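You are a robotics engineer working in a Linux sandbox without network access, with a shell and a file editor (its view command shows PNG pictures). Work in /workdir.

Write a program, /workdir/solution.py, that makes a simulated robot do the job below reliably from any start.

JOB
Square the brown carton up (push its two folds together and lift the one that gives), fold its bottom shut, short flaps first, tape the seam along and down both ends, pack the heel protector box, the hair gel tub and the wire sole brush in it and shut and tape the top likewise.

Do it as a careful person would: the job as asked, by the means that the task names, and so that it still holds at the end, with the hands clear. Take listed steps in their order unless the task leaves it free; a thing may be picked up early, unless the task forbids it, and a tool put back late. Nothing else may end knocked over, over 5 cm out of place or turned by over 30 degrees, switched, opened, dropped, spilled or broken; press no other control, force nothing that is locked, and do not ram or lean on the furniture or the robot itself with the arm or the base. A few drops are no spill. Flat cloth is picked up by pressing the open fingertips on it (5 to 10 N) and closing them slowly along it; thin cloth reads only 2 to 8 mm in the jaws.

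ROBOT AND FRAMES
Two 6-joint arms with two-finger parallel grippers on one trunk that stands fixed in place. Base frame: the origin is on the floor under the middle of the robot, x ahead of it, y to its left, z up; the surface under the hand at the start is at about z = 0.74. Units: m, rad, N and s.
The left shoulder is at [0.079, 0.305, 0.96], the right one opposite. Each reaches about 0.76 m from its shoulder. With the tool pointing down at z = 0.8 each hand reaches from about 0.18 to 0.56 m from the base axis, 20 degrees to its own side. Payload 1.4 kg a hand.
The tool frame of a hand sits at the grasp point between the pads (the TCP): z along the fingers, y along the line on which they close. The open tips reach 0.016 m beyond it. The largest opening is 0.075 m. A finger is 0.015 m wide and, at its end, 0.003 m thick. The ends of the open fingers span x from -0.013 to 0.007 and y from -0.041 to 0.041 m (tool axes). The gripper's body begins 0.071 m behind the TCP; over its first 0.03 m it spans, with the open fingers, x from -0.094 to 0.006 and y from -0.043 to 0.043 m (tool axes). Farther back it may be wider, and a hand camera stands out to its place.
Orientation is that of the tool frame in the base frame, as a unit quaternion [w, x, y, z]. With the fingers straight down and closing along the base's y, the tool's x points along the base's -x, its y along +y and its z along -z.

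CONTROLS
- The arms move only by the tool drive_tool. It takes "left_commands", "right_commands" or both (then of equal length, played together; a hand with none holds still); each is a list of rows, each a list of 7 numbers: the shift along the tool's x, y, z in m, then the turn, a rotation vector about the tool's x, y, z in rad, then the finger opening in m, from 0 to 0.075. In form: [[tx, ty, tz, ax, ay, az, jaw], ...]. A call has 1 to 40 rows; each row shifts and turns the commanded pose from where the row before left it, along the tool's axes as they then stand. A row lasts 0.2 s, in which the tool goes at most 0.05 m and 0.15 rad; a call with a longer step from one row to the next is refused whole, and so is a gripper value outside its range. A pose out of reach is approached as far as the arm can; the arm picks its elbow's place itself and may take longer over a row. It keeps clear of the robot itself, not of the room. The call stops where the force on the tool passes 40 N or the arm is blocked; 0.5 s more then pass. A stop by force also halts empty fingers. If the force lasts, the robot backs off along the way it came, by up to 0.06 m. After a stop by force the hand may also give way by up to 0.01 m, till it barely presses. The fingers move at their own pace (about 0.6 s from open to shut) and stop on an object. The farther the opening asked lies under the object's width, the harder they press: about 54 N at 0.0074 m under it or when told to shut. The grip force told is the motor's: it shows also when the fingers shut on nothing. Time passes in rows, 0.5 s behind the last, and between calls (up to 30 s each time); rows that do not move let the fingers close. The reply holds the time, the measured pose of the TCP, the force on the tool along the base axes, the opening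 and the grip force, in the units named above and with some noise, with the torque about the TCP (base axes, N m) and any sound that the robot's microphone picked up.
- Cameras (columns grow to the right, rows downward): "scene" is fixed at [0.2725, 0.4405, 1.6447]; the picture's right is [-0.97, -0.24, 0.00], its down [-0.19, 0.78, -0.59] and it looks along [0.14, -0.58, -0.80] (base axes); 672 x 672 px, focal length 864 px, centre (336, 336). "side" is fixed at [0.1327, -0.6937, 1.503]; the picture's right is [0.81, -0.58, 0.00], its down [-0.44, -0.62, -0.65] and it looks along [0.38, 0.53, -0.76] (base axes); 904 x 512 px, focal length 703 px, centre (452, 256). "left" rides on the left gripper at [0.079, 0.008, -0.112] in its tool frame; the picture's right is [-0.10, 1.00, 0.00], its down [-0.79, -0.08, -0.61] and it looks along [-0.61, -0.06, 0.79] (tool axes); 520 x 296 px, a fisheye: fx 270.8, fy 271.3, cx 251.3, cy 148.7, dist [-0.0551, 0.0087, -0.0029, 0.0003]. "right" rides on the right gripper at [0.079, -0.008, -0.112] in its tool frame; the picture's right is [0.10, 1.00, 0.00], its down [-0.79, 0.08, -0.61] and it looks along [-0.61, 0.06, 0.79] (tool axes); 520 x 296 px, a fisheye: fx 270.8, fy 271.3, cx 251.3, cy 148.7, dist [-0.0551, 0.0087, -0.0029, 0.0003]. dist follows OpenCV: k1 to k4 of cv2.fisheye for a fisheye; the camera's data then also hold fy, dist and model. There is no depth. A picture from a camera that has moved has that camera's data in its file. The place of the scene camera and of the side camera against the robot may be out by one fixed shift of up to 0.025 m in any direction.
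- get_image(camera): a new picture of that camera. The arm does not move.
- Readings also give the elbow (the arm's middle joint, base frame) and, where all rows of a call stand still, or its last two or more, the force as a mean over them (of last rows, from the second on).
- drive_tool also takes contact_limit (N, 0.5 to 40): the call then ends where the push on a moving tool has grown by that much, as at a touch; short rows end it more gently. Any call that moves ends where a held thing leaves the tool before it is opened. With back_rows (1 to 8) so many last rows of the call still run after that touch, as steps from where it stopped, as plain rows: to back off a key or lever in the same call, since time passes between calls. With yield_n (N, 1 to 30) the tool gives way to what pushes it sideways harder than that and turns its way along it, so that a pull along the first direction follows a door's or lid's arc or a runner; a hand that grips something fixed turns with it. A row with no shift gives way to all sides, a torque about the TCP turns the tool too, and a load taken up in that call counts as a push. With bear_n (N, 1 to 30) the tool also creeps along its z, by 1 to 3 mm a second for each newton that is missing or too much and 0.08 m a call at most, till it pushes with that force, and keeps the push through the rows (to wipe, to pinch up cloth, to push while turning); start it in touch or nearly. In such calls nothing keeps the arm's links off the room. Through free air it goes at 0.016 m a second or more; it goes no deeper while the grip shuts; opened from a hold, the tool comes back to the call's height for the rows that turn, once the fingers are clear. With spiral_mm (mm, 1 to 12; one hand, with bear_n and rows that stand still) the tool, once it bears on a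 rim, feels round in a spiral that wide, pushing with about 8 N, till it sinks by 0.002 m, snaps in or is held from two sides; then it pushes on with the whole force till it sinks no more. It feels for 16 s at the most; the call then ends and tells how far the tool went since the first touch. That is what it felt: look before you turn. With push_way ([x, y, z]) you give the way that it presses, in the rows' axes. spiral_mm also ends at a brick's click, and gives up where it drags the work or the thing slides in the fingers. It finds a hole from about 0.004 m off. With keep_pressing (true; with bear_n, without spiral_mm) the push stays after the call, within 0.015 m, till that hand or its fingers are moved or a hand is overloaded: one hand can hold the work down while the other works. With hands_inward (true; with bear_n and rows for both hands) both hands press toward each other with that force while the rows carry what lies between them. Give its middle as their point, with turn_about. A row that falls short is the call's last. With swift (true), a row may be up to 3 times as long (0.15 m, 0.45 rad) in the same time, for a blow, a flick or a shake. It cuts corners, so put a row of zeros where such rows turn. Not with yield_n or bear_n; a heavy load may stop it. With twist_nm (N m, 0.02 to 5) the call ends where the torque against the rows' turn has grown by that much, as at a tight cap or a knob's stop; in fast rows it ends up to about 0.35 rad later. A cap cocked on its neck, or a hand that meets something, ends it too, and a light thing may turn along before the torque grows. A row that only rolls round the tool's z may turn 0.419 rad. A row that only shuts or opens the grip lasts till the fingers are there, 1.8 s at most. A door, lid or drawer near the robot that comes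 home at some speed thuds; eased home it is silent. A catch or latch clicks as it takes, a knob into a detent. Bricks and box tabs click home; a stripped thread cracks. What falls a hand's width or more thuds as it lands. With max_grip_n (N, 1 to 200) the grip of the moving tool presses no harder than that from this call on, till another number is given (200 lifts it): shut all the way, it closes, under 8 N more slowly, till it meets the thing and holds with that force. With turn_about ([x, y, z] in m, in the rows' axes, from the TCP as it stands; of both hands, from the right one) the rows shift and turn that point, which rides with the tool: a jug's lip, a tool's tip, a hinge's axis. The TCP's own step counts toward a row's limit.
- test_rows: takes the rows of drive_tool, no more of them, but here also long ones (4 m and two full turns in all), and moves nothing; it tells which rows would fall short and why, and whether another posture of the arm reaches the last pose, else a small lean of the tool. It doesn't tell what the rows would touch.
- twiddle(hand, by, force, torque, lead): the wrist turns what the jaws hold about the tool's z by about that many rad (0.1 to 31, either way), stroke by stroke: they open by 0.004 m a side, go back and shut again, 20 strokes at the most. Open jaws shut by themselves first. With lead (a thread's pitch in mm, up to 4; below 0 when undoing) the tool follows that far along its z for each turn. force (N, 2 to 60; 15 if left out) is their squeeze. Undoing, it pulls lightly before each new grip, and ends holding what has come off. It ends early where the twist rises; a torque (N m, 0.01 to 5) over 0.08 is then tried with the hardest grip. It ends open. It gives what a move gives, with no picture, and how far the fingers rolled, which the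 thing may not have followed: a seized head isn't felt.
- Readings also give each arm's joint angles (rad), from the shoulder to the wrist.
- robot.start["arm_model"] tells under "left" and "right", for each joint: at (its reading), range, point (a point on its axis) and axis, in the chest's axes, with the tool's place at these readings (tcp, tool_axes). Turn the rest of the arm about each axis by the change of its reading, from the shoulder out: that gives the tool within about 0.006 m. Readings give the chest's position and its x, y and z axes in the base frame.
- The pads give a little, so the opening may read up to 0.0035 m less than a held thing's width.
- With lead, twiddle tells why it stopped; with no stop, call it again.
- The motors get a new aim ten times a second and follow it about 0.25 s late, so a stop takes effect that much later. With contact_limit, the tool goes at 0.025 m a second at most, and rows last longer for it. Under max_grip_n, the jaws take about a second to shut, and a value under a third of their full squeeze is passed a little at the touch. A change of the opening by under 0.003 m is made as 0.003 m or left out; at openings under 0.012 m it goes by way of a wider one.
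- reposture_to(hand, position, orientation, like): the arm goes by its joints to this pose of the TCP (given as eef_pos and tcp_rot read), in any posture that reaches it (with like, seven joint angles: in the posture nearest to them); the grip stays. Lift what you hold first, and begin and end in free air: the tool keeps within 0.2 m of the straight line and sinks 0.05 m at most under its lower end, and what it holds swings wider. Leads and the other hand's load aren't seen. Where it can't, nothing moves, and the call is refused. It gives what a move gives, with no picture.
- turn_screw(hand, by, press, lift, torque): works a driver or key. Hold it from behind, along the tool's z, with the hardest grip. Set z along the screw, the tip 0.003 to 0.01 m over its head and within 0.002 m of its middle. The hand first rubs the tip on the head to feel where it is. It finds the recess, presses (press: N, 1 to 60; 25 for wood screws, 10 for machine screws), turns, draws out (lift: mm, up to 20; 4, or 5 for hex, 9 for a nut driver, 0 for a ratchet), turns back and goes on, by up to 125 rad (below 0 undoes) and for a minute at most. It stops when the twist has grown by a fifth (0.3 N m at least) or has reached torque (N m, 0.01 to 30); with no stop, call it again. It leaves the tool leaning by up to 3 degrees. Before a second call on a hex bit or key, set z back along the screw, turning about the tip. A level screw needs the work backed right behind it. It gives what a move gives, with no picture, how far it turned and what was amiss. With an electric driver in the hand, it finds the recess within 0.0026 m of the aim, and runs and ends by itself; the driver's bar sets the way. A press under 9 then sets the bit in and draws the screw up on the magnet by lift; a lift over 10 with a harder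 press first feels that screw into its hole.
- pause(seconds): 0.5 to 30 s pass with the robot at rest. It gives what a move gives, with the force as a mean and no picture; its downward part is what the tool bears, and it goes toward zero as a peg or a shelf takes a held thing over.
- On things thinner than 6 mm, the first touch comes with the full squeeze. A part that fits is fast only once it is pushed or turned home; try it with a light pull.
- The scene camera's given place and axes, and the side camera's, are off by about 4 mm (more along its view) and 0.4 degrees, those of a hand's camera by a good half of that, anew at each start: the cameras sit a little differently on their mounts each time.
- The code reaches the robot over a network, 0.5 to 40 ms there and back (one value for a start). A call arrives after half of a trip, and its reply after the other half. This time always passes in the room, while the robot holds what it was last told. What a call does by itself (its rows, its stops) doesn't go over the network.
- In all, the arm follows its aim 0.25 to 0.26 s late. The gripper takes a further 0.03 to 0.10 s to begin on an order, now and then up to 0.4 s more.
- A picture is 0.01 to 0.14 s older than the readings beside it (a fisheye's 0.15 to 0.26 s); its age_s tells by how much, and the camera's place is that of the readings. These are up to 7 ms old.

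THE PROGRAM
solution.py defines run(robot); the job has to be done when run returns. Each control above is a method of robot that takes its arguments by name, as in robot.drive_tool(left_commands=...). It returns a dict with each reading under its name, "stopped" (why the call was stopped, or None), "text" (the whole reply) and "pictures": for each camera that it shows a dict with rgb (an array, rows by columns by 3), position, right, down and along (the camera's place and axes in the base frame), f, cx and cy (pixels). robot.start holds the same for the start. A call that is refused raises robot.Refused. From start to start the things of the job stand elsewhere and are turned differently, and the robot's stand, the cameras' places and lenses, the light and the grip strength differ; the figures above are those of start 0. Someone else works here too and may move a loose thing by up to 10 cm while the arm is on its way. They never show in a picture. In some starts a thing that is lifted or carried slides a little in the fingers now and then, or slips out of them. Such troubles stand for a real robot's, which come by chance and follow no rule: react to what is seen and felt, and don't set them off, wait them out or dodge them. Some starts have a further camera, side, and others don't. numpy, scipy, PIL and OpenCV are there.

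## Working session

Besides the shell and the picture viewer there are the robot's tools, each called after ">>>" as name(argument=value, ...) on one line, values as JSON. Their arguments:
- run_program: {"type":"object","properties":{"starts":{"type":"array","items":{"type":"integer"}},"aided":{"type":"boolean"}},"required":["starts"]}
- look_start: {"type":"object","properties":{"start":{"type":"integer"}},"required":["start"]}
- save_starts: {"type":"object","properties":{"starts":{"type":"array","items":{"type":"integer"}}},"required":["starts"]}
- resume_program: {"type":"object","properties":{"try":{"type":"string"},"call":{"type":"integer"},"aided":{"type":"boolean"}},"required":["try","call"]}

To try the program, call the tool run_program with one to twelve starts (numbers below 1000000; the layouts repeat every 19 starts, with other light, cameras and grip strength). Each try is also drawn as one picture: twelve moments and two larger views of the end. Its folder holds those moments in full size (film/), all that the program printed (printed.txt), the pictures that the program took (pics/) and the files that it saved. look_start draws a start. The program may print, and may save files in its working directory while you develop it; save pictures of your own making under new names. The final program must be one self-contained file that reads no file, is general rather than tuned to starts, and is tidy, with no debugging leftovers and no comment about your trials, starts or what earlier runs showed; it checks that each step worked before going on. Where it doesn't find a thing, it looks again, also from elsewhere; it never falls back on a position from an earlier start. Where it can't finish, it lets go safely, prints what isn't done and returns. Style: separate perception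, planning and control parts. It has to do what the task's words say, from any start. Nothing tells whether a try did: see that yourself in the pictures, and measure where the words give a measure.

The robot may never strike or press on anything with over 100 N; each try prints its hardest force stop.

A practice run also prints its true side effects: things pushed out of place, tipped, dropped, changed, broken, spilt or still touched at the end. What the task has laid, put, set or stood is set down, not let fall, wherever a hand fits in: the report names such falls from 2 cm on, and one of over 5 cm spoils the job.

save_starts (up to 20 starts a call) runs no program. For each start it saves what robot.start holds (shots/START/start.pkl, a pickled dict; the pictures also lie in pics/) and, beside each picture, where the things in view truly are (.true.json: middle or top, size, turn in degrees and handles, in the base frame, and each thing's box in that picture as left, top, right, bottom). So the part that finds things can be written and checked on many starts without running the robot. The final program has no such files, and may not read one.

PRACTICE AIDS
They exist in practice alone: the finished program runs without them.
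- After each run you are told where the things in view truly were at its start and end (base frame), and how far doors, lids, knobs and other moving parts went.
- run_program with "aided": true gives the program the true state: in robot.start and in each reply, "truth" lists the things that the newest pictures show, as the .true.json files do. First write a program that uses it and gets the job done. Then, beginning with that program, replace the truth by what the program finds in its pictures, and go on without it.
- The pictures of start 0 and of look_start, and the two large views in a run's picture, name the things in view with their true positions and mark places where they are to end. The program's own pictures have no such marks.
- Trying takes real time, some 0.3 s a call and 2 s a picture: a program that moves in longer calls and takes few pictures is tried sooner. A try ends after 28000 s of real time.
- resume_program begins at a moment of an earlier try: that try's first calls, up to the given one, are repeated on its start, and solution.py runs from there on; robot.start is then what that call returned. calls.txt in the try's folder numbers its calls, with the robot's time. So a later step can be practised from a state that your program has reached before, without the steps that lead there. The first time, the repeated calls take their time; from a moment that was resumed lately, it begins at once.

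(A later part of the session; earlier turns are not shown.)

```bash
cd /workdir && cat src/b1_things.py src/b2_sight.py
```

```text
TABLE = 0.74
RIGHT, FAR, LEFT, NEAR = range(4)


PLAIN, CARD, TAPE, RED, PINK, BLUE, WOOD, BRISTLE, SLATE = range(9)  # paints


class Block:
    """A box, or the upright drum inside of it."""

    def __init__(self, frame, size, paint=PLAIN, drum=False):
        self.frame, self.half, self.paint, self.drum = frame, np.asarray(size, float) / 2, paint, drum


TABLE_TOP = Block(pose((0.73, 0, TABLE - 0.05)), (1.0, 2.4, 0.1))
TRUNK = [Block(pose((-0.115, 0, 0.58)), (0.6, 1.0, 0.6)), Block(pose((-0.1, 0, 1.2)), (0.2, 0.08, 1.0))]


class Carton:
    """The carton: origin in its middle, x along the long walls, z from the bottom to the top.

    Sides 0 to 3 face +x, +y, -x and -y. The ends are -1 (bottom) and 1 (top). The skew is how far the short walls
    are from square, and a flap's angle counts inward from the plane of its wall.
    """

    LENGTH, WIDTH, CARD, FLAP = 0.2, 0.13, 0.0036, 0.066
    HINGE = (0.0443, 0.0482)  # from the middle to the flaps of a short and of a long wall

    def __init__(self, frame, skew=0.0, flaps=None):
        self.frame, self.skew = frame, skew
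        self.flaps = {end: np.zeros(4) if flaps is None else np.array(flaps[end], float) for end in (-1, 1)}

    def moved(self, frame):
        return Carton(frame, self.skew, self.flaps)

    def folded(self, angles):
        """The same carton with some of the flaps at its +z end, by side, at other angles."""
        other = self.moved(self.frame)
        for side, angle in angles.items():
            other.flaps[1][side] = angle
        return other

    @classmethod
    def lying(cls, x, y, yaw, skew=0.0):
        """The carton on its near wall, whose middle is at x and y, with the +z end to the right of its x."""
        turn = rot(Z * yaw) @ rot(X * math.pi / 2)
        middle = vec(math.sin(skew), math.cos(skew), 0) * cls.WIDTH / 2 + Y * cls.CARD
        return cls(pose(vec(x, y, TABLE) + turn @ middle, turn), skew)

    def standing(self, x, y, yaw):
        """The same carton stood on its -z end."""
        shut = self.flaps[-1][FAR] > 45 * DEG
        return self.moved(pose((x, y, TABLE + self.HINGE[1] + (self.CARD if shut else self.FLAP)), rot(Z * yaw)))

    def flipped(self):
        """The same carton with the names of its two ends exchanged."""
        flaps = {end: self.flaps[-end][[RIGHT, NEAR, LEFT, FAR]] for end in (-1, 1)}
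        return Carton(self.frame @ pose(R=rot(X * math.pi)), -self.skew, flaps)

    def reversed(self):
        """The same carton with the names of its opposite sides exchanged."""
        return Carton(self.frame @ pose(R=rot(Z * math.pi)), self.skew, {end: np.roll(self.flaps[end], 2) for end in (-1, 1)})

    @property
    def foot(self):
        """Of a lying carton: x, y and yaw of the wall that it lies on."""
        return (*self.wall(NEAR)[:2, 3], yaw_of(self.frame))

    def span(self, side):
        return self.LENGTH if side % 2 else self.WIDTH

    def wall(self, side, end=1):
        """A wall's frame: origin in the middle of its inner face, y outward, z toward that end."""
        sin, cos = math.sin(self.skew), math.cos(self.skew)
        sign = 1 if side < 2 else -1
        middle, out = (vec(sin, cos, 0) * self.WIDTH / 2, Y) if side % 2 else (X * self.LENGTH / 2, vec(cos, -sin, 0))
        return self.frame @ pose(sign * middle, axes(Z * end, sign * out))

    def flap(self, side, end, angle=None):
        """A flap's frame: origin in the middle of its hinge, y outward, z toward its free edge."""
        angle = self.flaps[end][side] if angle is None else angle
        return self.wall(side, end) @ pose(Z * self.HINGE[side % 2], rot(X * angle))

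    def panels(self):
        """The walls (side, 0) and the flaps (side, end) as blocks."""
        out = {}
        for side in range(4):
            out[side, 0] = Block(self.wall(side) @ pose(Y * self.CARD / 2),
                                 (self.span(side), self.CARD, 2 * self.HINGE[side % 2]), CARD)
            for end in (-1, 1):
                out[side, end] = Block(self.flap(side, end) @ pose((0, self.CARD / 2, self.FLAP / 2)),
                                       (self.span(side) - 0.005, self.CARD, self.FLAP), CARD)
        return out


class Gun:
    """The tape gun as it lies on its side: origin in its middle, x to its nose, z up. It tapes toward its -y."""

    LEVEL, WEIGHT, HEAVY_AT = TABLE + 0.029, 3.6, vec(0.015, 0, 0)
    ROLLER, RADIUS, HANDLE = vec(0.1415, -0.0505, 0), 0.012, 0.022
    BALLS = np.array([(x, -0.0177, 0, 0.015) for x in (-0.145, -0.12, -0.095, -0.07)]
                     + [(0.034 + 0.032 * math.cos(a), 0.008 + 0.032 * math.sin(a), 0, 0.029) for a in np.arange(8) * math.pi / 4]
                     + [(0.1, -0.035, 0, 0.028), (0.135, -0.045, 0, 0.026), (-0.02, -0.01, -0.007, 0.022)])
    # The hand can take it in the first ways where it lies, but can tape with it only in the last.
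    CARRYING = np.array([pose((-0.062, -0.0177, 0), hand(0, pitch * DEG)) for pitch in (-16, -8, 0, 10, 20, 30)])
    TAPING = pose([(-0.048, -0.0177, -0.002)], rot(-Y * 15 * DEG) @ hand(math.pi))

    @classmethod
    def lying(cls, x, y, yaw):
        return pose((x, y, cls.LEVEL), rot(Z * yaw))

    @staticmethod
    def blocks(frame):
        return [Block(frame @ pose(middle), size) for middle, size in (((-0.09, -0.0177, -0.007), (0.13, 0.024, 0.044)),
                                                                       ((0.034, 0.008, 0), (0.11, 0.11, 0.058)),
                                                                       ((0.11, -0.035, 0), (0.09, 0.056, 0.058)))]


class Good:
    """A thing to be packed: origin in the middle of its underside, x along its length.

    The fingertips take it at grip. In the carton they set it down at slot, with the hand leaning so far to the near side.
    """

    def __init__(self, name, size, ways, grip, slot, lean):
        self.name, self.size, self.grip, self.slot, self.lean = name, vec(*size), vec(*grip), vec(*slot), lean * DEG
        self.alike = pose(R=rot(np.outer(np.arange(ways) * 2 * math.pi / ways, Z)))  # turns that leave its shape the same
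        self.jaw = min(0.075, size[1] + 0.026)
        reach = (size[0] - size[1]) / 2
        self.balls = np.array([(x, 0, size[2] / 2, 0.6 * size[1]) for x in np.linspace(-reach, reach, 5)])

    def block(self, frame):
        return Block(frame @ pose(Z * self.size[2] / 2), self.size)


# Nothing tall may lie at the left end of the carton, where a flap is bent far in.
BOX = Good("heel protector box", (0.075, 0.05, 0.032), 2, (0.012, 0, 0.018), (-0.028, -0.017), -1)
TUB = Good("hair gel tub", (0.054, 0.054, 0.037), 24, (0, 0, 0.022), (0.062, -0.017), -2)
BRUSH = Good("wire sole brush", (0.14, 0.03, 0.026), 2, (0.02, 0, 0.003), (0.035, 0.037), 18)
GOODS = (BOX, TUB, BRUSH)


class Scenery:
    """Painted blocks and drums, ready to have rays cast at them."""

    CORNERS = np.array([(x, y, z) for x in (-1, 1) for y in (-1, 1) for z in (-1, 1)], float)
    EDGES = CORNERS[[(i, i + k) for k in (1, 2, 4) for i in range(8) if not i & k]]

    def __init__(self, blocks):
        self.frames = np.array([b.frame for b in blocks])
        self.halves = np.array([b.half for b in blocks])
        self.drums = np.array([b.drum for b in blocks])
        self.paints = np.array([b.paint for b in blocks])
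        self.back = inverse(self.frames)[:, :3] / self.halves[:, :, None]

    def cast(self, origin, rays):
        """For each ray: how far it goes, the block that it meets (or -1), and the axis of the face that it enters by."""
        o = self.back @ np.append(origin, 1)
        d = (rays @ self.back[:, :, :3].reshape(-1, 3).T).reshape(len(rays), len(o), 3) + 1e-9
        near, far = -o / d - 1 / np.abs(d), -o / d + 1 / np.abs(d)
        od, dd = o[self.drums, :2], d[:, self.drums, :2]
        square = (dd * dd).sum(-1)
        middle = -(od * dd).sum(-1) / square
        spread = middle * middle - ((od * od).sum(-1) - 1) / square
        spread = np.where(spread > 0, np.sqrt(np.abs(spread)), -1)
        near[:, self.drums, :2], far[:, self.drums, :2] = (middle - spread)[..., None], (middle + spread)[..., None]
        enter = np.maximum(np.maximum(near[..., 0], near[..., 1]), near[..., 2])
        leave = np.minimum(np.minimum(far[..., 0], far[..., 1]), far[..., 2])
        enter = np.where((enter < leave) & (enter > 0), enter, 9.0)
        rows, which = np.arange(len(rays)), enter.argmin(1)
        return enter[rows, which], np.where(enter[rows, which] < 9, which, -1), near[rows, which].argmax(1)

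    def faces(self, origin, rays):
        """For each ray: the paint (or -1) and the normal of the face that it meets. The cut edges of boards are plain."""
        depth, which, axis = self.cast(origin, rays)
        hit = (self.back[which] @ np.column_stack([origin + rays * depth[:, None], np.ones(len(rays))])[:, :, None])[..., 0]
        normal = hit * np.where((self.drums[which] & (axis < 2))[:, None], (1, 1, 0), np.eye(3)[axis])
        normal = (self.frames[which, :3, :3] @ unit(normal + 1e-9)[:, :, None])[..., 0]
        cut = np.where(np.eye(3)[axis] > 0, 1, self.halves[which]).min(1) < 0.0045
        return np.where(which < 0, -1, np.where(cut, PLAIN, self.paints[which])), normal

    def edges(self, view, spacing):
        """Points so many pixels apart along all edges: their blocks, their places in these, and the ways they run."""
        ends, owners = [], []
        for i, drum in enumerate(self.drums):
            lines = self.EDGES
            if drum:
                eye = self.back[i] @ np.append(view.place, 1)
                side = math.atan2(eye[1], eye[0]) + math.acos(min(1.0, 1 / math.hypot(*eye[:2]))) * vec(1, -1)
                ring = np.arange(25) * math.pi / 12
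                rims = [np.column_stack([1.005 * np.cos(ring), 1.005 * np.sin(ring), np.full(25, z)]) for z in (-1, 1)]
                lines = np.concatenate([np.stack([rim[:-1], rim[1:]], 1) for rim in rims]
                                       + [[[(math.cos(a), math.sin(a), z) for z in (-1, 1)] for a in side]])
            ends.append(lines * self.halves[i])
            owners.append(np.full(len(lines), i))
        ends, owners = np.concatenate(ends), np.concatenate(owners)
        pixels = view.project(apply(self.frames[owners], ends))
        length = np.minimum(np.linalg.norm(pixels[:, 1] - pixels[:, 0], axis=1), 500)
        counts = np.floor(length / spacing + (np.arange(len(length)) * 0.618) % 1).astype(int)
        line = np.repeat(np.arange(len(counts)), counts)
        share = (np.arange(len(line)) - (np.cumsum(counts) - counts)[line] + 0.5) / counts[line]
        ways = ends[line, 1] - ends[line, 0]
        return owners[line], ends[line, 0] + share[:, None] * ways, unit(ways)


# For each paint: its hue, and the saturations between which it comes to be that paint.
PAINTS = np.array([(0, -9, -8), (-55, 0.08, 0.2), (-59, 0.25, 0.5), (0, 0.3, 0.55), (18, 0.08, 0.22), (130, 0.2, 0.42),
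                   (-58, 0.12, 0.28), (-10, 0.15, 0.4), (0, -9, -8)]) * (DEG, 1, 1)


def likeness(rgb, paint):
    """From 0 to 1: how well colours go with a paint."""
    logs = np.log(rgb + 8.0)
    a, b = logs[..., 0] - logs[..., 1] - 0.03, logs[..., 2] - logs[..., 1] + 0.02
    hue, low, high = np.moveaxis(PAINTS[paint], -1, 0)
    along, across = a * np.cos(hue) + b * np.sin(hue), b * np.cos(hue) - a * np.sin(hue)
    like = np.clip((along - low) / (high - low), 0, 1) * np.exp(-0.5 * (across / (0.06 + 0.17 * np.abs(along))) ** 2)
    return np.where(paint == PLAIN, 0.7, np.where(paint == SLATE, np.exp(-0.5 * (a * a + b * b) / 0.15 ** 2), like))


class Trace:
    """Points on the edges that a view should show, each with the edges that its picture does show nearby.

    These lie at offsets (pixels) across the expected edge, and their weights tell how well they go with the paints.
    """

    SPACING, KEPT = 6, 4

    def __init__(self, view, scenery, reach):
        owners, local, ways = scenery.edges(view, self.SPACING)
        points = apply(scenery.frames[owners], local[:, None])[:, 0]
        ways = (scenery.frames[owners, :3, :3] @ ways[:, :, None])[..., 0]
        keep = view.shows(points)
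        owners, points, ways = owners[keep], points[keep], ways[keep]
        keep = scenery.cast(view.place, unit(points - view.place))[0] > np.linalg.norm(points - view.place, axis=1) - 0.0015
        owners, points, ways = owners[keep], points[keep], ways[keep]
        pixels = view.project(points)
        slopes = np.stack([view.project(points + 1e-4 * axis) - pixels for axis in np.eye(3)], -1) / 1e-4
        along = unit((slopes @ ways[:, :, None])[..., 0] + 1e-9)
        across = along[:, ::-1] * (1, -1)
        (paint_a, normal_a), (paint_b, normal_b) = (scenery.faces(view.place, view.rays(pixels + 1.1 * s * across)) for s in (-1, 1))
        keep = (paint_a != paint_b) | (paint_a >= 0) & ((normal_a * normal_b).sum(1) < 0.93)
        self.owners, self.points, self.pixels, self.across = owners[keep], points[keep], pixels[keep], across[keep]
        self.slopes = (across[keep, None] @ slopes[keep])[:, 0]  # pixels across the edge for each metre that a point moves
        self.offsets, self.weights = self._search(view, along[keep], paint_a[keep, None], paint_b[keep, None], reach)

    def _search(self, view, along, paint_a, paint_b, reach):
        if not len(along):
            return np.zeros((2, 0, self.KEPT))
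        steps = np.arange(-reach - 3, reach + 4)
        line = self.pixels[:, None] + steps[:, None] * self.across[:, None]
        colours = sum(view.colours(line + k * along[:, None]) for k in (-1.5, 0, 1.5)) / 3
        change = np.linalg.norm(colours[:, 2:] - colours[:, :-2], axis=-1)
        before, here, after = change[:, 1:-3], change[:, 2:-2], change[:, 3:-1]
        a, b = (colours[:, :-6] + colours[:, 1:-5]) / 2, (colours[:, 6:] + colours[:, 5:-1]) / 2
        contrast = (here / (colours[:, 3:-3].mean(-1) + 30)) ** 2
        weights = contrast / (contrast + 0.09 ** 2) * ((here >= before) & (here > after)) * view.clear(line[:, 3:-3])
        for colour, paint, other in ((a, paint_a, paint_b), (b, paint_b, paint_a)):
            like = likeness(colour, np.where(paint >= 0, paint, np.maximum(other, 0)))
            weights *= np.where(paint >= 0, 0.05 + 0.95 * like, np.where(np.isin(other, (PLAIN, SLATE)), 1, 1 - 0.7 * like))
        darker = np.sign(b.sum(-1) - a.sum(-1)) * ((paint_a == SLATE) * 1 - (paint_b == SLATE))
        weights *= np.where((darker < 0) & (np.minimum(paint_a, paint_b) < 0), 0.1, 1)
        offsets = steps[3:-3] + np.clip(0.5 * (after - before) / np.maximum(2 * here - before - after, 1e-6), -0.5, 0.5)
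        best = np.argsort(-weights * np.exp(-0.3 * (offsets / reach) ** 2), 1)[:, :self.KEPT]
        return np.take_along_axis(offsets, best, 1), np.take_along_axis(weights, best, 1)
```

```bash
cd /workdir && cat src/b8_space.py src/c_control.py
```

```text
# =============================================================================
# Planning: the room that the arms need
# =============================================================================

class Body:
    """The links and the hand of one arm as balls: rows of x, y, z and radius."""

    UPRIGHT = vec(0, 0, math.pi / 2, 0, math.pi / 2, 0)
    # Link, and the ball's place ahead of and above the shoulder in the upright posture.
    LINKS = [(0, -0.02, -0.055, 0.06), (0, 0, 0, 0.05), (1, 0, 0.09, 0.04), (1, 0, 0.18, 0.04), (1, 0, 0.264, 0.052), (2, 0.05, 0.315, 0.048),
             (2, 0.11, 0.324, 0.036), (2, 0.155, 0.324, 0.036), (2, 0.2, 0.324, 0.036), (2, 0.245, 0.324, 0.046),
             (3, 0.315, 0.372, 0.038), (4, 0.319, 0.324, 0.038)]
    PALM = ([(-0.044, 0, -0.128, 0.033), (0.08, 0, -0.114, 0.018), (0.045, 0, -0.12, 0.008), (0.015, 0, -0.125, 0.008)]
            + [(x, y, -0.084, 0.019) for x in (-0.077, -0.044, -0.011) for y in (-0.026, 0, 0.026)]
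            + [(-0.088, y, -0.076, 0.009) for y in (-0.037, -0.012, 0.012, 0.037)])
    FINGER = np.array([(-0.003, 0.002, 0.011, 0.005), (-0.0035, 0.0025, 0.0055, 0.006), (-0.004, 0.003, 0.0, 0.007),
                       (-0.006, 0.004, -0.0075, 0.008), (-0.008, 0.005, -0.015, 0.009), (-0.0085, 0.006, -0.024, 0.01),
                       (-0.009, 0.007, -0.033, 0.011), (-0.026, 0.007, -0.036, 0.011), (-0.0105, 0.008, -0.045, 0.012),
                       (-0.012, 0.009, -0.056, 0.013), (-0.04, 0.009, -0.056, 0.013), (-0.068, 0.009, -0.06, 0.013)])
    FIXED = 2  # so many of the first balls stay where they are
    ENDS = 14  # so many of the last balls are the slim ends of the two fingers
    GUARD = vec(*[0.008] * 10, 0.026, 0.01)  # the robot keeps its links so much farther from the other arm

    def __init__(self, kin):
        self.kin = kin
        back = [inverse(T) for T in kin.frames(self.UPRIGHT)]
        shoulder = apply(inverse(back[0]), kin.points[1])
        self.owner = [link[0] for link in self.LINKS]
        self.centres = np.array([(*apply(back[i], shoulder + vec(x, 0, z)), 1) for i, x, z, _ in self.LINKS])
        self.radii = [link[3] for link in self.LINKS]

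    def hand(self, jaw):
        fingers = np.stack([(self.FINGER + vec(0, jaw / 2, 0, 0)) * vec(1, s, 1, 1) for s in (1, -1)], 1)
        return np.vstack([self.PALM, fingers[::-1].reshape(-1, 4)])

    def balls(self, q, held):
        """The arm's balls in a posture, followed by those that ride on the tool."""
        frames = self.kin.frames(q)
        links = (frames[..., self.owner, :, :] @ self.centres[:, :, None])[..., 0]
        links[..., 3] = self.radii
        return np.concatenate([links, placed(frames[..., -1, :, :] @ self.kin.home, held)], -2)


def placed(T, balls):
    balls = np.asarray(balls, float).reshape(-1, 4)
    centres = apply(T, balls[:, :3])
    return np.concatenate([centres, np.broadcast_to(balls[:, 3:], centres.shape[:-1] + (1,))], -1)


def guarded(balls):
    """An arm's balls as large as the other arm has to take them."""
    balls = balls.copy()
    balls[..., :len(Body.GUARD), 3] += Body.GUARD
    return balls


def apart(a, b):
    """The least distance between two sets of balls."""
    p, q = a[..., :3], b[..., :3]
    squares = (p * p).sum(-1)[..., None] + (q * q).sum(-1)[..., None, :] - 2 * p @ np.swapaxes(q, -1, -2)
    return (np.sqrt(np.maximum(squares, 0)) - a[..., :, None, 3] - b[..., None, :, 3]).min((-1, -2))


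class Obstacles:
    """Blocks to keep clear of, blocks that the fingertips may touch, and perhaps the other arm's balls."""

    ARM_GAP = 0.006

    def __init__(self, blocks, balls=None, touched=()):
        self.count = len(blocks)
        blocks = [*blocks, *touched]
        back = inverse(np.array([b.frame for b in blocks]))
        self.turns, self.shifts = back[:, :3, :3].reshape(-1, 3).T, back[:, :3, 3].ravel()
        self.halves = np.array([b.half for b in blocks]).ravel()
        self.balls = balls

    def distances(self, balls):
        """Rows for the balls, columns for the blocks."""
        d = np.abs(balls[..., :3] @ self.turns + self.shifts) - self.halves
        x, y, z = d[..., 0::3], d[..., 1::3], d[..., 2::3]
        outside = np.sqrt(np.maximum(x, 0) ** 2 + np.maximum(y, 0) ** 2 + np.maximum(z, 0) ** 2)
        d = outside + np.minimum(np.maximum(np.maximum(x, y), z), 0) - balls[..., 3:]
        d[..., -Body.ENDS:, self.count:] = np.inf
        return d

    def room(self, balls):
        room = self.distances(balls[..., Body.FIXED:, :]).min((-1, -2))
        return room if self.balls is None else np.minimum(room, apart(guarded(balls), self.balls) - self.ARM_GAP)


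def find_route(body, held, obstacles, start, goal, wanted=0.03):
    """Postures that lead from one posture to another with room to spare, or None."""
    kin = body.kin
    low, high = np.minimum(kin.limits[:, 0] + 0.1, np.minimum(start, goal)), np.maximum(kin.limits[:, 1] - 0.1, np.maximum(start, goal))
    low[2] = min(0.5, start[2], goal[2])
    weights = vec(0.45, 0.45, 0.35, 0.2, 0.17, 0.08)
    ends = [(q, obstacles.room(body.balls(q, held)) - 0.002) for q in (start, goal)]
    rng = np.random.default_rng(0)

    def length(a, b):
        return np.linalg.norm((a - b) * weights, axis=-1)

    def fits(q):
        need = min(wanted, *(room + 0.15 * length(q, end) for end, room in ends))
        balls = body.balls(q, held)
        return obstacles.room(balls) >= need and np.linalg.norm(balls[len(body.LINKS) - 1, :2] - kin.base[:2]) > 0.1

    def clear(a, b):
        count = math.ceil(length(a, b) / 0.012)
        return all(fits(a + (b - a) * k / count) for k in rng.permutation(count) + 1)

    def chain(tree, i):
        return [] if i is None else chain(tree, tree[1][i]) + [tree[0][i]]

    if clear(start, goal):
        return [start, goal]
    trees = [([start], [None]), ([goal], [None])]
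    for attempt in range(1500):
        (nodes, parents), (others, _) = trees[attempt % 2], trees[1 - attempt % 2]
        spread = 0.25 + attempt / 1000
        target = np.clip(start + rng.uniform(-0.1, 1.1) * (goal - start) + rng.normal(0, spread, 6), low, high)
        near = int(length(np.array(nodes), target).argmin())
        q = nodes[near] + (target - nodes[near]) * min(1.0, rng.uniform(0.04, 0.2) / max(length(nodes[near], target), 1e-9))
        if not clear(nodes[near], q):
            continue
        nodes.append(q)
        parents.append(near)
        meet = int(length(np.array(others), q).argmin())
        if clear(q, others[meet]):
            i, j = (len(nodes) - 1, meet) if attempt % 2 == 0 else (meet, len(nodes) - 1)
            route = chain(trees[0], i) + chain(trees[1], j)[::-1]
            break
    else:
        return None
    for _ in range(40):
        i, j = sorted(rng.integers(0, len(route) - 1, 2))
        a, b = (route[k] + rng.uniform() * (route[k + 1] - route[k]) for k in (i, j))
        if i < j and clear(a, b):
            route = route[:i + 1] + [a, b] + route[j + 1:]
    short = [0]
    while short[-1] < len(route) - 1:
        short.append(next(k for k in range(len(route) - 1, short[-1], -1)
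                          if k == short[-1] + 1 or clear(route[short[-1]], route[k])))
    return [route[k] for k in short]


# =============================================================================
# Control
# =============================================================================

ROW_TIME, MAX_ROWS = 0.2, 40
SIDES = ("left", "right")
STIFFNESS = vec(80, 80, 80, 10, 10, 10)  # N m per rad, from the shoulder to the wrist
LEVERS = vec(0.5, 0.5, 0.35, 0.25, 0.19, 0.06)  # about how far the fingertips are from each joint's axis
FINGERTIP = vec(0, 0, 0.016)
NO_FORCE = np.zeros(3)
# An arm that ends a call much farther from its command counts as blocked: in a firm push, and in a light one.
MAX_STRAIN, LIGHT_STRAIN = 0.114, 0.085


class Trouble(Exception):
    """A step that did not work."""


class Arm:
    """One arm: its model, its last reading, the pose aimed at and the pose that it was told for that."""

    def __init__(self, side, reading, model):
        self.side = side
        self.kin = Kinematics(model[side], np.array(reading["chest position"]))
        self.body = Body(self.kin)
        self.read(reading)
        self.aim, self.told, self.adrift = self.pose.copy(), self.pose.copy(), False
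        self.push = NO_FORCE  # the force that the working point of the tool is to exert
        self.carry()
        self.trim = np.zeros(6)  # what is added to the joints against friction and unforeseen loads
        self.jaw = OPEN if self.width > OPEN - 0.003 else self.width

    def read(self, reading):
        w, x, y, z = reading[self.side + "_tcp_rot"]
        self.pose = pose(reading[self.side + "_eef_pos"], Rotation.from_quat([x, y, z, w]).as_matrix())
        self.force = np.array(reading.get(self.side + "_mean force", reading[self.side + "_ft_force"]))
        self.moment = np.array(reading[self.side + "_moment"])
        self.width = reading[self.side + "_grip_width"]
        self.q = np.array(reading[self.side + "_joint angles"])[[0, 1, 3, 4, 5, 6]]

    def carry(self, cargo=np.zeros((0, 4)), weight=0.0, weight_at=np.zeros(3)):
        """Note what the hand holds: its balls, its weight and where that acts."""
        self.cargo, self.weight, self.weight_at, self.point = cargo, weight, weight_at, FINGERTIP

    def halt(self):
        """After a stop the robot holds the arm about where it is; just where is not known."""
        self.aim, self.told, self.push = self.pose.copy(), self.pose.copy(), NO_FORCE
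        self.trim, self.adrift = np.zeros(6), True

    @property
    def lag(self):
        """From where the working point is to where it is aimed, leaving out the way in which it pushes."""
        lag = apply(self.aim, self.point) - apply(self.pose, self.point)
        return lag - self.push * (self.push @ lag) / max(self.push @ self.push, 1e-9)

    def give(self, T, push):
        """The posture at a pose, and how far its soft joints give way under the load and the push."""
        q = self.kin.joints(T)
        torque = sum((force[..., None, :] @ self.kin.jacobian(q, apply(T, point))[..., :3, :])[..., 0, :]
                     for point, force in ((self.point, push), (self.weight_at, Z * self.weight)))
        return q, torque / STIFFNESS

    def loaded(self, T, push, strain=MAX_STRAIN):
        """The pose to tell so that the soft arm stands at T while it bears its load and pushes."""
        q, give = self.give(T, push)
        behind = (T if gap(T, self.pose)[0] < 0.04 else self.aim)[:3, 3] - self.pose[:3, 3]
        for share in np.arange(1.0, 0.0, -0.04):
            told = self.kin.forward(q + share * (give + self.trim)) @ inverse(self.kin.forward(q)) @ T
            if np.linalg.norm(told[:3, 3] - T[:3, 3] + behind) < strain:
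                break
        return told

    def retrim(self, most, gain=0.8):
        """Make up for what the arm trails behind its aim, with about so many newtons at most."""
        limit = most * LEVERS / STIFFNESS
        wanted = shifted(self.aim, apply(self.pose, self.point) + self.lag - apply(self.aim, self.point))
        self.trim = np.clip(self.trim + gain * (self.kin.joints(wanted) - self.kin.joints(self.pose)), -limit, limit)

    def margin(self, T, push=NO_FORCE):
        """How far (rad) the arm stays from its limits at a pose, and at the pose that it is told for that."""
        q, give = self.give(T, push)
        return np.minimum(self.kin.margin(T), self.kin.slack(q + give))

    def held(self, jaw=None):
        """The balls that ride on the tool: its cargo, then the hand."""
        return np.vstack([self.cargo, self.body.hand(max(self.jaw, self.width) if jaw is None else jaw)])

    def balls(self, T=None, jaw=None):
        """The room that the arm takes from the other one."""
        return guarded(self.body.balls(self.kin.joints(self.aim if T is None else T), self.held(jaw)))


class Rig:
    """The robot, driven by tool poses in the base frame. A stage is a pose, or a pose and a push."""

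    def __init__(self, robot, model=None):
        self.robot = robot
        self.left, self.right = self.arms = [Arm(s, robot.start, model or robot.start["arm_model"]) for s in SIDES]
        self.reply = robot.start

    def note(self, reply):
        self.reply = reply
        for arm in self.arms:
            arm.read(reply)
        return reply

    def follow(self, paths, jaws=None, speed=0.15, spin=0.6, strain=MAX_STRAIN, **options):
        """Lead the arms through their lists of stages, in step. Returns why it stopped early, or None."""
        jaws = jaws or {}
        arms = [a for a in self.arms if a in paths or a in jaws]
        steps = {a: [(a.aim, a.push, a.told)] for a in arms}
        stages = max([len(p) for p in paths.values()] + [1])
        for i in range(stages):
            goals, most = {}, strain if i == stages - 1 else MAX_STRAIN
            for a in arms:
                stage = paths[a][min(i, len(paths[a]) - 1)] if a in paths else (a.aim, a.push)
                aim, push = stage if isinstance(stage, tuple) else (stage, NO_FORCE)
                goals[a] = (aim, push, a.loaded(aim, push, most) if a in paths else a.told)
            gaps = [gap(steps[a][-1][2], goals[a][2]) for a in arms]
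            count = max(1, *(math.ceil(max(d / speed, r / spin) / ROW_TIME - 1e-6) for d, r in gaps))
            for a in arms:
                start, goal = steps[a][-1], goals[a]
                steps[a] += [(blend(start[0], goal[0], s), (1 - s) * start[1] + s * goal[1], blend(start[2], goal[2], s))
                             for s in np.arange(1, count + 1) / count]
        for a in arms:
            a.jaw = float(np.clip(jaws.get(a, a.jaw), SHUT, OPEN))
        for first in range(0, len(steps[arms[0]]) - 1, MAX_ROWS):
            parts = {a: steps[a][first:first + MAX_ROWS + 1] for a in arms}
            rows = {a.side + "_commands": [self._row(A[2], B[2], a.jaw) for A, B in zip(p, p[1:])]
                    for a, p in parts.items()}
            reply = self.note(self.robot.drive_tool(**rows, **options))
            stopped = reply["stopped"] or ("out of reach" if "out of reach" in reply["text"] else None)
            if stopped:
                for a in self.arms if reply["stopped"] else arms:
                    a.halt()
                return stopped
            for a in arms:
                a.aim, a.push, a.told = parts[a][-1]
        return None

    @staticmethod
    def _row(A, B, jaw):
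        step = inverse(A) @ B
        return [float(v) for v in (*step[:3, 3], *rotvec(step[:3, :3]), jaw)]

    def move(self, arm, *path, jaw=None, **options):
        return self.follow({arm: list(path)}, {} if jaw is None else {arm: jaw}, **options)

    def other(self, arm):
        return self.right if arm is self.left else self.left

    def travel(self, arm, goal, blocks, jaw=None, speed=0.24):
        """Take an arm through free air to a pose, round the blocks and the other arm."""
        arm.trim = np.zeros(6)
        if arm.adrift:
            self.reposture(arm, arm.pose)
        held = arm.held(None if jaw is None else max(jaw, arm.width))
        route = find_route(arm.body, held, Obstacles(blocks, self.other(arm).balls()),
                           arm.kin.joints(arm.aim), arm.kin.joints(goal))
        if route is None:
            raise Trouble("the %s arm has no free way" % arm.side)
        path = []
        for a, b in zip(route, route[1:]):
            count = max(1, math.ceil(np.abs(b - a).max() / 0.02))
            path += [arm.kin.forward(a + (b - a) * k / count) for k in range(1, count + 1)]
        rows = [arm.aim]
        for T, ahead in zip(path, path[1:]):
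            far, turn = gap(rows[-1], ahead)
            if max(far / speed, turn / 0.7) > 0.9 * ROW_TIME:
                rows.append(T)
        stopped = self.move(arm, *rows[1:], goal, jaw=jaw, speed=speed, spin=0.7)
        if stopped:
            raise Trouble("the %s arm was stopped on its way: %s" % (arm.side, stopped))

    def reposture(self, arm, goal):
        """Go to a pose by the joints; this also ties the robot's commanded pose to the one on record."""
        told = arm.loaded(goal, NO_FORCE)
        x, y, z, w = Rotation.from_matrix(told[:3, :3]).as_quat()
        self.note(self.robot.reposture_to(hand=arm.side, position=told[:3, 3].tolist(), orientation=[w, x, y, z],
                                          like=np.insert(arm.q, 2, 0.0).tolist()))
        arm.aim, arm.push, arm.told, arm.adrift = goal, NO_FORCE, told, False

    def creep(self, paths, most=10.0, jaws=None, near=0.005, tries=3, speed=0.06, **options):
        """Lead the arms through their stages, catching up at each, so that they keep to the way against resistance."""
        for i in range(max(len(p) for p in paths.values())):
            lags = dict.fromkeys(paths, np.inf)
            for _ in range(tries):
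                stopped = self.follow({a: [p[min(i, len(p) - 1)]] for a, p in paths.items()},
                                      {a: j[i] for a, j in (jaws or {}).items()}, speed=speed, **options)
                if stopped:
                    return stopped
                for a in paths:
                    stuck = np.linalg.norm(a.lag) > max(0.7 * lags[a], 0.01)
                    a.retrim(most, 2.0 if stuck else 0.8)
                    lags[a] = np.linalg.norm(a.lag)
                if max(lags.values()) < near:
                    break
        return None

    def settle(self, arm, rounds=2):
        """Take out what the soft arm trails behind its aim in free air."""
        for _ in range(rounds):
            if max(np.multiply(gap(arm.pose, arm.aim), (1, 0.1))) < 0.002:
                break
            arm.retrim(8.0)
            self.move(arm, arm.aim)

    def grip(self, arm, jaw, **options):
        return self.follow({}, {arm: jaw}, **options)

    def rest(self, seconds=0.5):
        self.note(self.robot.pause(seconds=seconds))
```

```bash
cd /workdir && cat src/d_steps.py
```

```text
# =============================================================================
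# The job, step by step
# =============================================================================

# Each hand waits clear of the other one's work, with its camera toward the carton.
PARKS = {"left": pose((0.33, 0.3, 1.04), hand(-0.9, 0.6)), "right": pose((0.28, -0.55, 0.99), hand(0.35, 0.75))}
# Where both arms can do the work: x, y and yaw.
TIPPING_PLACE = (0.46, -0.22, -70 * DEG)
SHUTTING_PLACES = (0.44, -0.21, -56 * DEG), (0.46, -0.22, -56 * DEG)  # for the bottom and for the top
GUN_PLACES = [(0.39, -0.655, 24 * DEG), (0.39, -0.62, 30 * DEG)]


def part(paths, first, last=None):
    return {arm: path[first:last] for arm, path in paths.items()}


class Job:
    def __init__(self, rig, eye):
        self.rig, self.eye = rig, eye
        self.left, self.right = rig.arms

    @property
    def carton(self):
        return self.eye.carton

    def solids(self):
        return [TABLE_TOP, *TRUNK, *self.eye.blocks(), *(self.carton.panels().values() if self.carton else ())]

    @staticmethod
    def waiting(arm):
        return arm.balls(PARKS[arm.side], OPEN)

    def take(self, arm, path, jaw, name, balls, weight, heavy_at):
        """Grip a thing along the first half of a transfer and lift it."""
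        rig = self.rig
        self.park(rig.other(arm))
        self.approach({arm: path}, jaw)
        rig.move(arm, path[1], speed=0.08)
        rig.settle(arm)
        rig.grip(arm, SHUT)
        hold = inverse(arm.pose) @ self.eye.lift(name)
        arm.carry(placed(hold, balls), weight, apply(hold, heavy_at))
        rig.move(arm, path[2], speed=0.08)
        DBG('took', name, arm.width, I(hold[:3, 3], 1000))
        return hold

    def put(self, arm, path, jaw, name, goal):
        """Set the held thing down along the second half of a transfer and leave it."""
        rig = self.rig
        rig.travel(arm, path[3][0], self.solids(), speed=0.18)
        rig.settle(arm)
        rig.move(arm, path[4], speed=0.06)
        arm.carry()
        rig.move(arm, (path[4][0], -Z * 2), speed=0.06)
        rig.move(arm, path[4], jaw=jaw)
        rig.grip(arm, jaw)
        rig.move(arm, path[5], speed=0.1)
        self.eye.set_down(name, goal)

    def park(self, *arms):
        for arm in arms or self.rig.arms:
            if gap(arm.aim, PARKS[arm.side])[0] > 0.001:
                self.rig.travel(arm, PARKS[arm.side], self.solids(), OPEN)

    def view(self, arm, target):
        path = plan_lookout(arm, target, self.solids(), self.rig.other(arm).balls())
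        self.rig.travel(arm, path[0][0] if path else PARKS[arm.side], self.solids(), OPEN)

    def inspect(self, expected, arm):
        """Look at the carton with that hand's camera from close by, once the other hand is out of the way."""
        self.eye.carton = expected
        self.park(self.rig.other(arm))
        self.view(arm, expected.frame[:3, 3])
        self.eye.look(expected)

    def approach(self, paths, *jaws):
        """Bring the hands to the first stages of their paths."""
        for (arm, path), jaw in reversed(list(zip(paths.items(), jaws))):
            if path is None:
                raise Trouble("the %s hand cannot get there" % arm.side)
            self.rig.travel(arm, path[0][0], self.solids(), jaw)
        for arm in paths:
            self.rig.settle(arm)
        REC('approach', paths)

    # ----- the carton as a whole

    def slide(self, place):
        """Drag the flat carton nearer to where it can be squared."""
        rig, blocks = self.rig, self.eye.blocks()
        plans = ((goal, plan_slide(*rig.arms, self.carton, goal, blocks))
                 for goal in slides_toward(self.carton, place))
        goal, paths = next((plan for plan in plans if plan[1]), (None, None))
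        if paths is None:
            raise Trouble("the hands cannot drag the carton on")
        self.approach(paths, SHUT, SHUT)
        rig.follow(part(paths, 1, 3), speed=0.06)
        rig.follow(part(paths, 3, 6), speed=0.08)
        rig.creep(part(paths, 6, 7), most=8)
        for arm in rig.arms:
            arm.trim = np.zeros(6)
        rig.follow(part(paths, 7), speed=0.08)
        self.inspect(goal, self.right)
        DBG('slid', I(self.carton.foot[:2], 1000), round(self.carton.foot[2] / DEG), 'for', I(goal.foot[:2], 1000), round(goal.foot[2] / DEG), *[I(p[0][0][2, :2], 100) for p in paths.values()])

    def squeeze(self, gauge):
        """Push the two folds together, lift the one that gives, and bend the sleeve over till it stays square."""
        left, right, rig, sheet = self.left, self.right, self.rig, self.carton
        u = sheet.frame[:3, 0]
        paths = plan_squeeze(left, right, sheet, self.eye.blocks(), gauge)
        if paths is None:
            raise Trouble("the hands cannot reach the folds")
        self.approach(paths, SHUT, gauge)
        for i in range(1, 11):
            rig.follow(part(paths, i, i + 1), speed=0.06)
        wider = math.dist(apply(left.pose, TIP), apply(right.pose, TIP)) - math.dist(apply(left.aim, TIP), apply(right.aim, TIP))
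        DBG('wider', round(wider, 3))
        if wider > 0.012:
            rig.follow({arm: [arm.pose, path[0]] for arm, path in paths.items()}, speed=0.06)
            self.inspect(sheet, right)
            return
        for i in range(11, 15):
            rig.follow(part(paths, i, i + 1), speed=0.06)
        rig.move(right, paths[right][15])
        rig.move(left, left.aim, shifted(paths[left][0][0], Z * 0.03 - u * 0.06), speed=0.1)
        for stage in paths[right][16:]:
            rig.move(right, stage, speed=0.06)
        rig.move(right, shifted(right.aim, Z * 0.04 + u * 0.02))
        self.inspect(Carton.lying(*sheet.foot, 4 * DEG), right)
        SHOW('squared')

    def square(self):
        arms, blocks = self.rig.arms, self.eye.blocks()
        place = squaring_place(*arms, self.carton, blocks)
        for gauge in (0.005, 0.008, 0.003):
            for _ in range(4):
                if amiss(self.carton.frame, place.frame) > 0.04 or not plan_squeeze(*arms, self.carton, blocks, gauge):
                    self.slide(place)
            MARK()
            self.squeeze(gauge)
            if self.carton.skew < 30 * DEG:
                return
        raise Trouble("the carton does not open")

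    def carry(self, goals):
        """Take the carton by a flap to the first of these places that a hand can reach."""
        rig, blocks = self.rig, self.eye.blocks()
        plans = ((arm, goal, plan_carry(arm, self.carton, goal.frame, blocks, self.waiting(rig.other(arm))))
                 for goal in goals for arm in rig.arms[::-1])
        arm, goal, path = next((plan for plan in plans if plan[2]), (None, None, None))
        if path is None:
            raise Trouble("no hand can carry the carton on")
        DBG('carry', arm.side, cs(goal), arm.note)
        self.park(rig.other(arm))
        self.approach({arm: path}, PINCH_JAW)
        rig.move(arm, path[1], speed=0.06)
        rig.grip(arm, SHUT)
        rig.move(arm, path[2], speed=0.08, spin=0.4)
        rig.move(arm, *path[3:-2], speed=0.1, spin=0.5)
        rig.settle(arm)
        rig.move(arm, path[-2], speed=0.05)
        rig.grip(arm, PINCH_JAW)
        rig.move(arm, path[-1], speed=0.08)
        self.inspect(goal, arm)
        SHOW('free')

    def nudge(self, place):
        """Push the standing carton nearer to a place."""
        rig, blocks = self.rig, self.eye.blocks()
        plans = ((arm, push, plan_nudge(arm, self.carton, *push, blocks, self.waiting(rig.other(arm))))
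                 for push in pushes_toward(self.carton, *place) for arm in rig.arms)
        arm, push, path = next((plan for plan in plans if plan[2]), (None, None, None))
        if path is None:
            raise Trouble("no hand can push the carton on")
        DBG('nudge', arm.side, push, cs(pushed(self.carton, *push)))
        self.park(rig.other(arm))
        self.approach({arm: path}, SHUT)
        rig.move(arm, *path[1:], speed=0.05)
        self.inspect(pushed(self.carton, *push), arm)
        SHOW('nudged')

    def tip_over(self):
        """Lay the standing carton on its far side, or else push it to where that can be done."""
        rig, blocks = self.rig, self.eye.blocks()
        goals = [self.carton.moved(Carton.lying(x, y, yaw * DEG).flipped().frame)
                 for yaw in (-100, -90) for x in (0.42, 0.45) for y in (-0.22, -0.26)]
        plans = ((goal, plan_clasp(*rig.arms, self.carton, goal.frame, blocks)) for goal in goals)
        goal, paths = next((plan for plan in plans if plan[1]), (None, None))
        if paths is None:
            return self.nudge(TIPPING_PLACE)
        DBG('clasp', cs(goal), self.left.note, self.right.note)
        self.approach(paths, OPEN, OPEN)
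        rig.follow(part(paths, 1, 3), speed=0.08)
        for i in range(3, 13):
            rig.follow(part(paths, i, i + 1), speed=0.06, spin=0.4)
        rig.follow(part(paths, 13), speed=0.06)
        self.inspect(goal, self.right)
        SHOW('free')

    def turn_over(self):
        for _ in range(4):
            self.tip_over()
            MARK()
            if self.carton.frame[2, 2] < 0.5:
                break
        self.eye.carton = self.carton.flipped()
        self.carry([self.carton.standing(*SHUTTING_PLACES[1])])

    # ----- the flaps

    def work_in(self, arm, path, steady):
        """Fold a short flap along a path while the other hand keeps to its stage.

        Where the flap's corner jams on a long flap the hand eases off, and the sleeve then slips square.
        """
        rig = self.rig
        for before, stage in zip(path, path[1:]):
            way = unit(stage[0][:3, 3] - before[0][:3, 3])
            for _ in range(5):
                stopped = rig.creep({arm: [stage], rig.other(arm): [steady]}, most=13, tries=3, near=0.009)
                if not stopped and arm.lag @ way < 0.013:
                    break
                SHOW('jam')
                arm.trim = np.zeros(6)
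                rig.move(arm, shifted(arm.aim, -arm.lag - unit(arm.lag + 1e-6 * Z) * 0.006), speed=0.08)
            else:
                raise Trouble("a short flap jams")

    def pinch_crease(self, arm, path):
        rig = self.rig
        rig.creep({arm: path[8:10]}, most=12, near=0.008)
        rig.grip(arm, 0.023)
        SHOW('pinched %.4f' % arm.width)
        rig.grip(arm, 0.052)
        arm.trim = np.zeros(6)
        rig.move(arm, path[10], speed=0.15)

    def crease_left_flap(self):
        """Bend the left flap so far over that it stays down, while the right hand keeps the sleeve square."""
        left, right, rig, blocks = self.left, self.right, self.rig, self.eye.blocks()
        brace = plan_brace(right, self.carton, blocks)
        self.park(left)
        self.approach({right: brace}, 0.03)
        rig.move(right, brace[1], speed=0.06)
        rig.settle(right)
        rig.grip(right, SHUT)
        rig.move(right, *brace[2:6], speed=0.06, spin=0.4)
        self.eye.look(self.carton.folded({RIGHT: BRACING}))
        SHOW('braced')
        crease = plan_crease(left, self.carton, LEFT, blocks, *balls_along(right, brace[5:7], 0.004))
        self.approach({left: crease}, CREASE_JAW)
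        rig.move(left, crease[1], speed=0.1)
        self.work_in(left, crease[1:8], brace[5])
        right.trim = np.zeros(6)
        rig.move(right, brace[6], speed=0.08, spin=0.5)
        self.pinch_crease(left, crease)
        rig.move(right, brace[7], speed=0.08, spin=0.5)
        rig.grip(right, 0.03)
        rig.move(right, brace[8], speed=0.08)
        self.inspect(self.carton.folded({LEFT: 85 * DEG, RIGHT: 15 * DEG}), left)
        SHOW('creased'); MARK()
        if self.carton.flaps[1][LEFT] < 0.9: raise Trouble('crease')

    def take_long_flap(self, side):
        left, rig = self.left, self.rig
        roll = plan_roll(left, self.carton, side, self.eye.blocks())
        self.approach({left: roll}, 0.036)
        rig.move(left, roll[1], speed=0.08)
        rig.grip(left, SHUT)
        if left.width < 0.0015:
            raise Trouble("the fingers missed a long flap")
        rig.move(left, roll[2])
        self.eye.look()
        return roll

    def roll_long_flap(self, side, roll):
        left, rig = self.left, self.rig
        left.trim = np.zeros(6)
        rig.move(left, *roll[3:8], roll[7], roll[7], *roll[8:10], speed=0.1, spin=0.5)
        rig.grip(left, 0.016)
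        rig.move(left, roll[10], speed=0.08)
        self.eye.carton = self.carton.folded({side: 38 * DEG})

    def fold_flaps(self):
        left, right, rig, blocks = self.left, self.right, self.rig, self.eye.blocks()
        roll = self.take_long_flap(NEAR)
        tuck = plan_tuck(right, self.carton, blocks, left.balls(), np.vstack(balls_along(left, roll[3:], 0.016)))
        self.approach({right: tuck}, SHUT)
        rig.move(right, tuck[1], speed=0.1)
        self.work_in(right, tuck[1:9], roll[2])
        self.roll_long_flap(NEAR, roll)
        right.trim = np.zeros(6)
        rig.move(right, tuck[-1], speed=0.12)
        self.inspect(self.carton.folded(SHORTS_IN), left)
        SHOW('trapped'); MARK()
        self.roll_long_flap(FAR, self.take_long_flap(FAR))
        self.inspect(self.carton, left)
        SHOW('rolled')

    def clamp(self):
        path = plan_clamp(self.left, self.carton, self.eye.blocks())
        self.approach({self.left: path}, OPEN)
        for stage, (_, jaw) in zip(path[1:], CLAMPING[1:]):
            self.rig.creep({self.left: [stage]}, most=22, jaws={self.left: [jaw]}, near=0.004, tries=2, strain=LIGHT_STRAIN)
        firmly = (path[-1][0], -Z * 4)
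        self.rig.move(self.left, firmly, firmly, firmly, path[-1], strain=LIGHT_STRAIN)
        SHOW('clamp')
        if min(self.eye.look().flaps[1]) < 1.3: raise Trouble('clamp')

    # ----- the goods

    def plan_fetch(self, good):
        space = around(self.eye.blocks(but=(good.name, "board")), self.carton, balls=self.waiting(self.left), floors=[self.eye.board])
        return plan_fetch(self.right, good, self.eye.frame(good.name), space)

    def relay(self, good):
        """Put a good down where the right hand can take it."""
        eye = self.eye
        self.park(self.right)
        plan = plan_relay(self.left, self.right, good, eye.frame(good.name), eye.board, eye.blocks(but=(good.name, "board")), self.carton)
        if not plan:
            raise Trouble("no hand can take the " + good.name)
        goal, path = plan
        self.take(self.left, path, good.jaw, good.name, good.balls, 0.5, np.zeros(3))
        self.put(self.left, path, good.jaw, good.name, goal)
        self.park(self.left)

    def pack(self, good):
        right, rig = self.right, self.rig
        if self.plan_fetch(good) is None:
            self.relay(good)
        self.take(right, self.plan_fetch(good), good.jaw, good.name, good.balls, 0.5, np.zeros(3))
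        stow = plan_stow(right, self.carton, good)
        self.approach({right: stow}, None)
        rig.creep({right: stow[1:4]}, most=6, tries=2, near=0.003)
        for stage in stow[4:]:
            rig.move(right, stage, speed=0.05)
            if right.lag[2] < -0.007 or "leant" in rig.reply["text"]:
                rig.move(right, shifted(right.aim, -Z * min(0, right.lag[2] + 0.002)))
                break
        GOOD(good)
        right.carry()
        rig.grip(right, right.width + 0.014)
        rig.move(right, *stow[3::-1], speed=0.08)
        right.trim = np.zeros(6)
        self.inspect(self.carton, right); GOOD(good)

    # ----- the tape

    def plan_gun(self, grips, start, goal):
        space = around(self.eye.blocks(but=("gun",)), self.carton, balls=self.waiting(self.left))
        return plan_transfer(self.right, grips, start, goal, space, OPEN)

    def move_gun(self, goal):
        path = self.plan_gun(Gun.CARRYING, self.eye.gun, goal)
        DBG('gun', self.right.note)
        self.take(self.right, path, OPEN, "gun", Gun.BALLS, Gun.WEIGHT, Gun.HEAVY_AT)
        self.put(self.right, path, OPEN, "gun", goal)

    def draw_gun(self, hold, moments):
        """Lead the roller through some moments. Returns the hold, corrected by where the last of them was felt."""
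        right = self.right
        for stage in plan_taping(self.carton, hold, moments):
            self.rig.creep({right: [stage]}, most=10, tries=2, speed=0.05)
        if not right.push.any():
            return hold
        way = unit(right.push)
        short = way * (way @ (apply(right.aim, right.point) - apply(right.pose, right.point)))
        return inverse(right.pose) @ shifted(right.pose @ hold, short)

    def tape(self):
        left, right, rig, rack = self.left, self.right, self.rig, self.eye.gun
        fetch = self.plan_gun(Gun.TAPING, rack, rack)
        hold = self.take(right, fetch, OPEN, "gun", Gun.BALLS, Gun.WEIGHT, Gun.HEAVY_AT)
        self.clamp()
        self.eye.look(self.carton.folded(dict.fromkeys(range(4), 90 * DEG)))
        right.point = apply(hold, Gun.ROLLER)
        self.approach({right: plan_taping(self.carton, hold, UP_AND_ON)}, None)
        MEM['tape'] = hold, rack, fetch
        MARK()
        self.lay_tape(hold)
        self.put(right, fetch, OPEN, "gun", rack)

    def lay_tape(self, hold):
        left, right, rig, u = self.left, self.right, self.rig, self.carton.frame[:3, 0]
        hold = inverse(right.pose) @ self.eye.see_held("gun", right.pose @ hold)
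        right.point = apply(hold, Gun.ROLLER)
        self.draw_gun(hold, UP_AND_ON[1:])
        left.trim = np.zeros(6)
        rig.move(left, shifted(left.pose, Z * 0.03 - u * 0.03), shifted(left.pose, Z * 0.06 - u * 0.1), speed=0.1)
        self.park(left)
        hold = self.draw_gun(hold, ALONG)
        right.point = apply(hold, Gun.ROLLER)
        self.draw_gun(hold, OVER)
        MEM['hold'] = hold
        self.tape_down(hold)

    def tape_down(self, hold):
        left, right, rig = self.left, self.right, self.rig
        balls = np.vstack(balls_along(right, plan_taping(self.carton, hold, OVER[-1:] + DOWN + CUTTING[:-1]), Gun.HANDLE))
        steady = plan_steady(left, self.carton, self.eye.blocks(), balls)
        self.approach({left: steady}, SHUT)
        rig.creep({left: steady[1:]}, tries=2)
        hold = self.draw_gun(hold, DOWN)
        right.point = apply(hold, Gun.ROLLER)
        for stage in plan_taping(self.carton, hold, CUTTING):
            rig.creep({right: [stage]}, tries=1, speed=0.05)
            if "snap" in rig.reply["text"]:
                break
        else:
            raise Trouble("the tape is not cut")
        right.trim = left.trim = np.zeros(6)
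        rig.move(right, shifted(right.aim, -self.carton.frame[:3, 0] * 0.03), speed=0.06)
        rig.move(left, steady[0], speed=0.1)
        self.park(left)

    # ----- the whole

    def do(self):
        for arm, places in ((self.left, (0.14, -0.2)), (self.right, (-0.2, -0.55))):
            self.park(self.rig.other(arm))
            for y in places:
                self.view(arm, vec(0.44, y, TABLE))
                self.eye.look()
        self.move_gun(Gun.lying(*GUN_PLACES[0]))
        self.inspect(self.carton, self.right)
        MARK()
        self.square()
        MARK()
        self.carry([self.carton.standing(*SHUTTING_PLACES[0])])
        MARK()
        self.shut()
        self.turn_over()
        MARK()
        for good in GOODS:
            self.pack(good)
        MARK()
        self.shut()

    def shut(self):
        self.crease_left_flap()
        self.fold_flaps()
        MARK()
        self.tape()
        self.inspect(self.carton, self.right)
        MARK()
```

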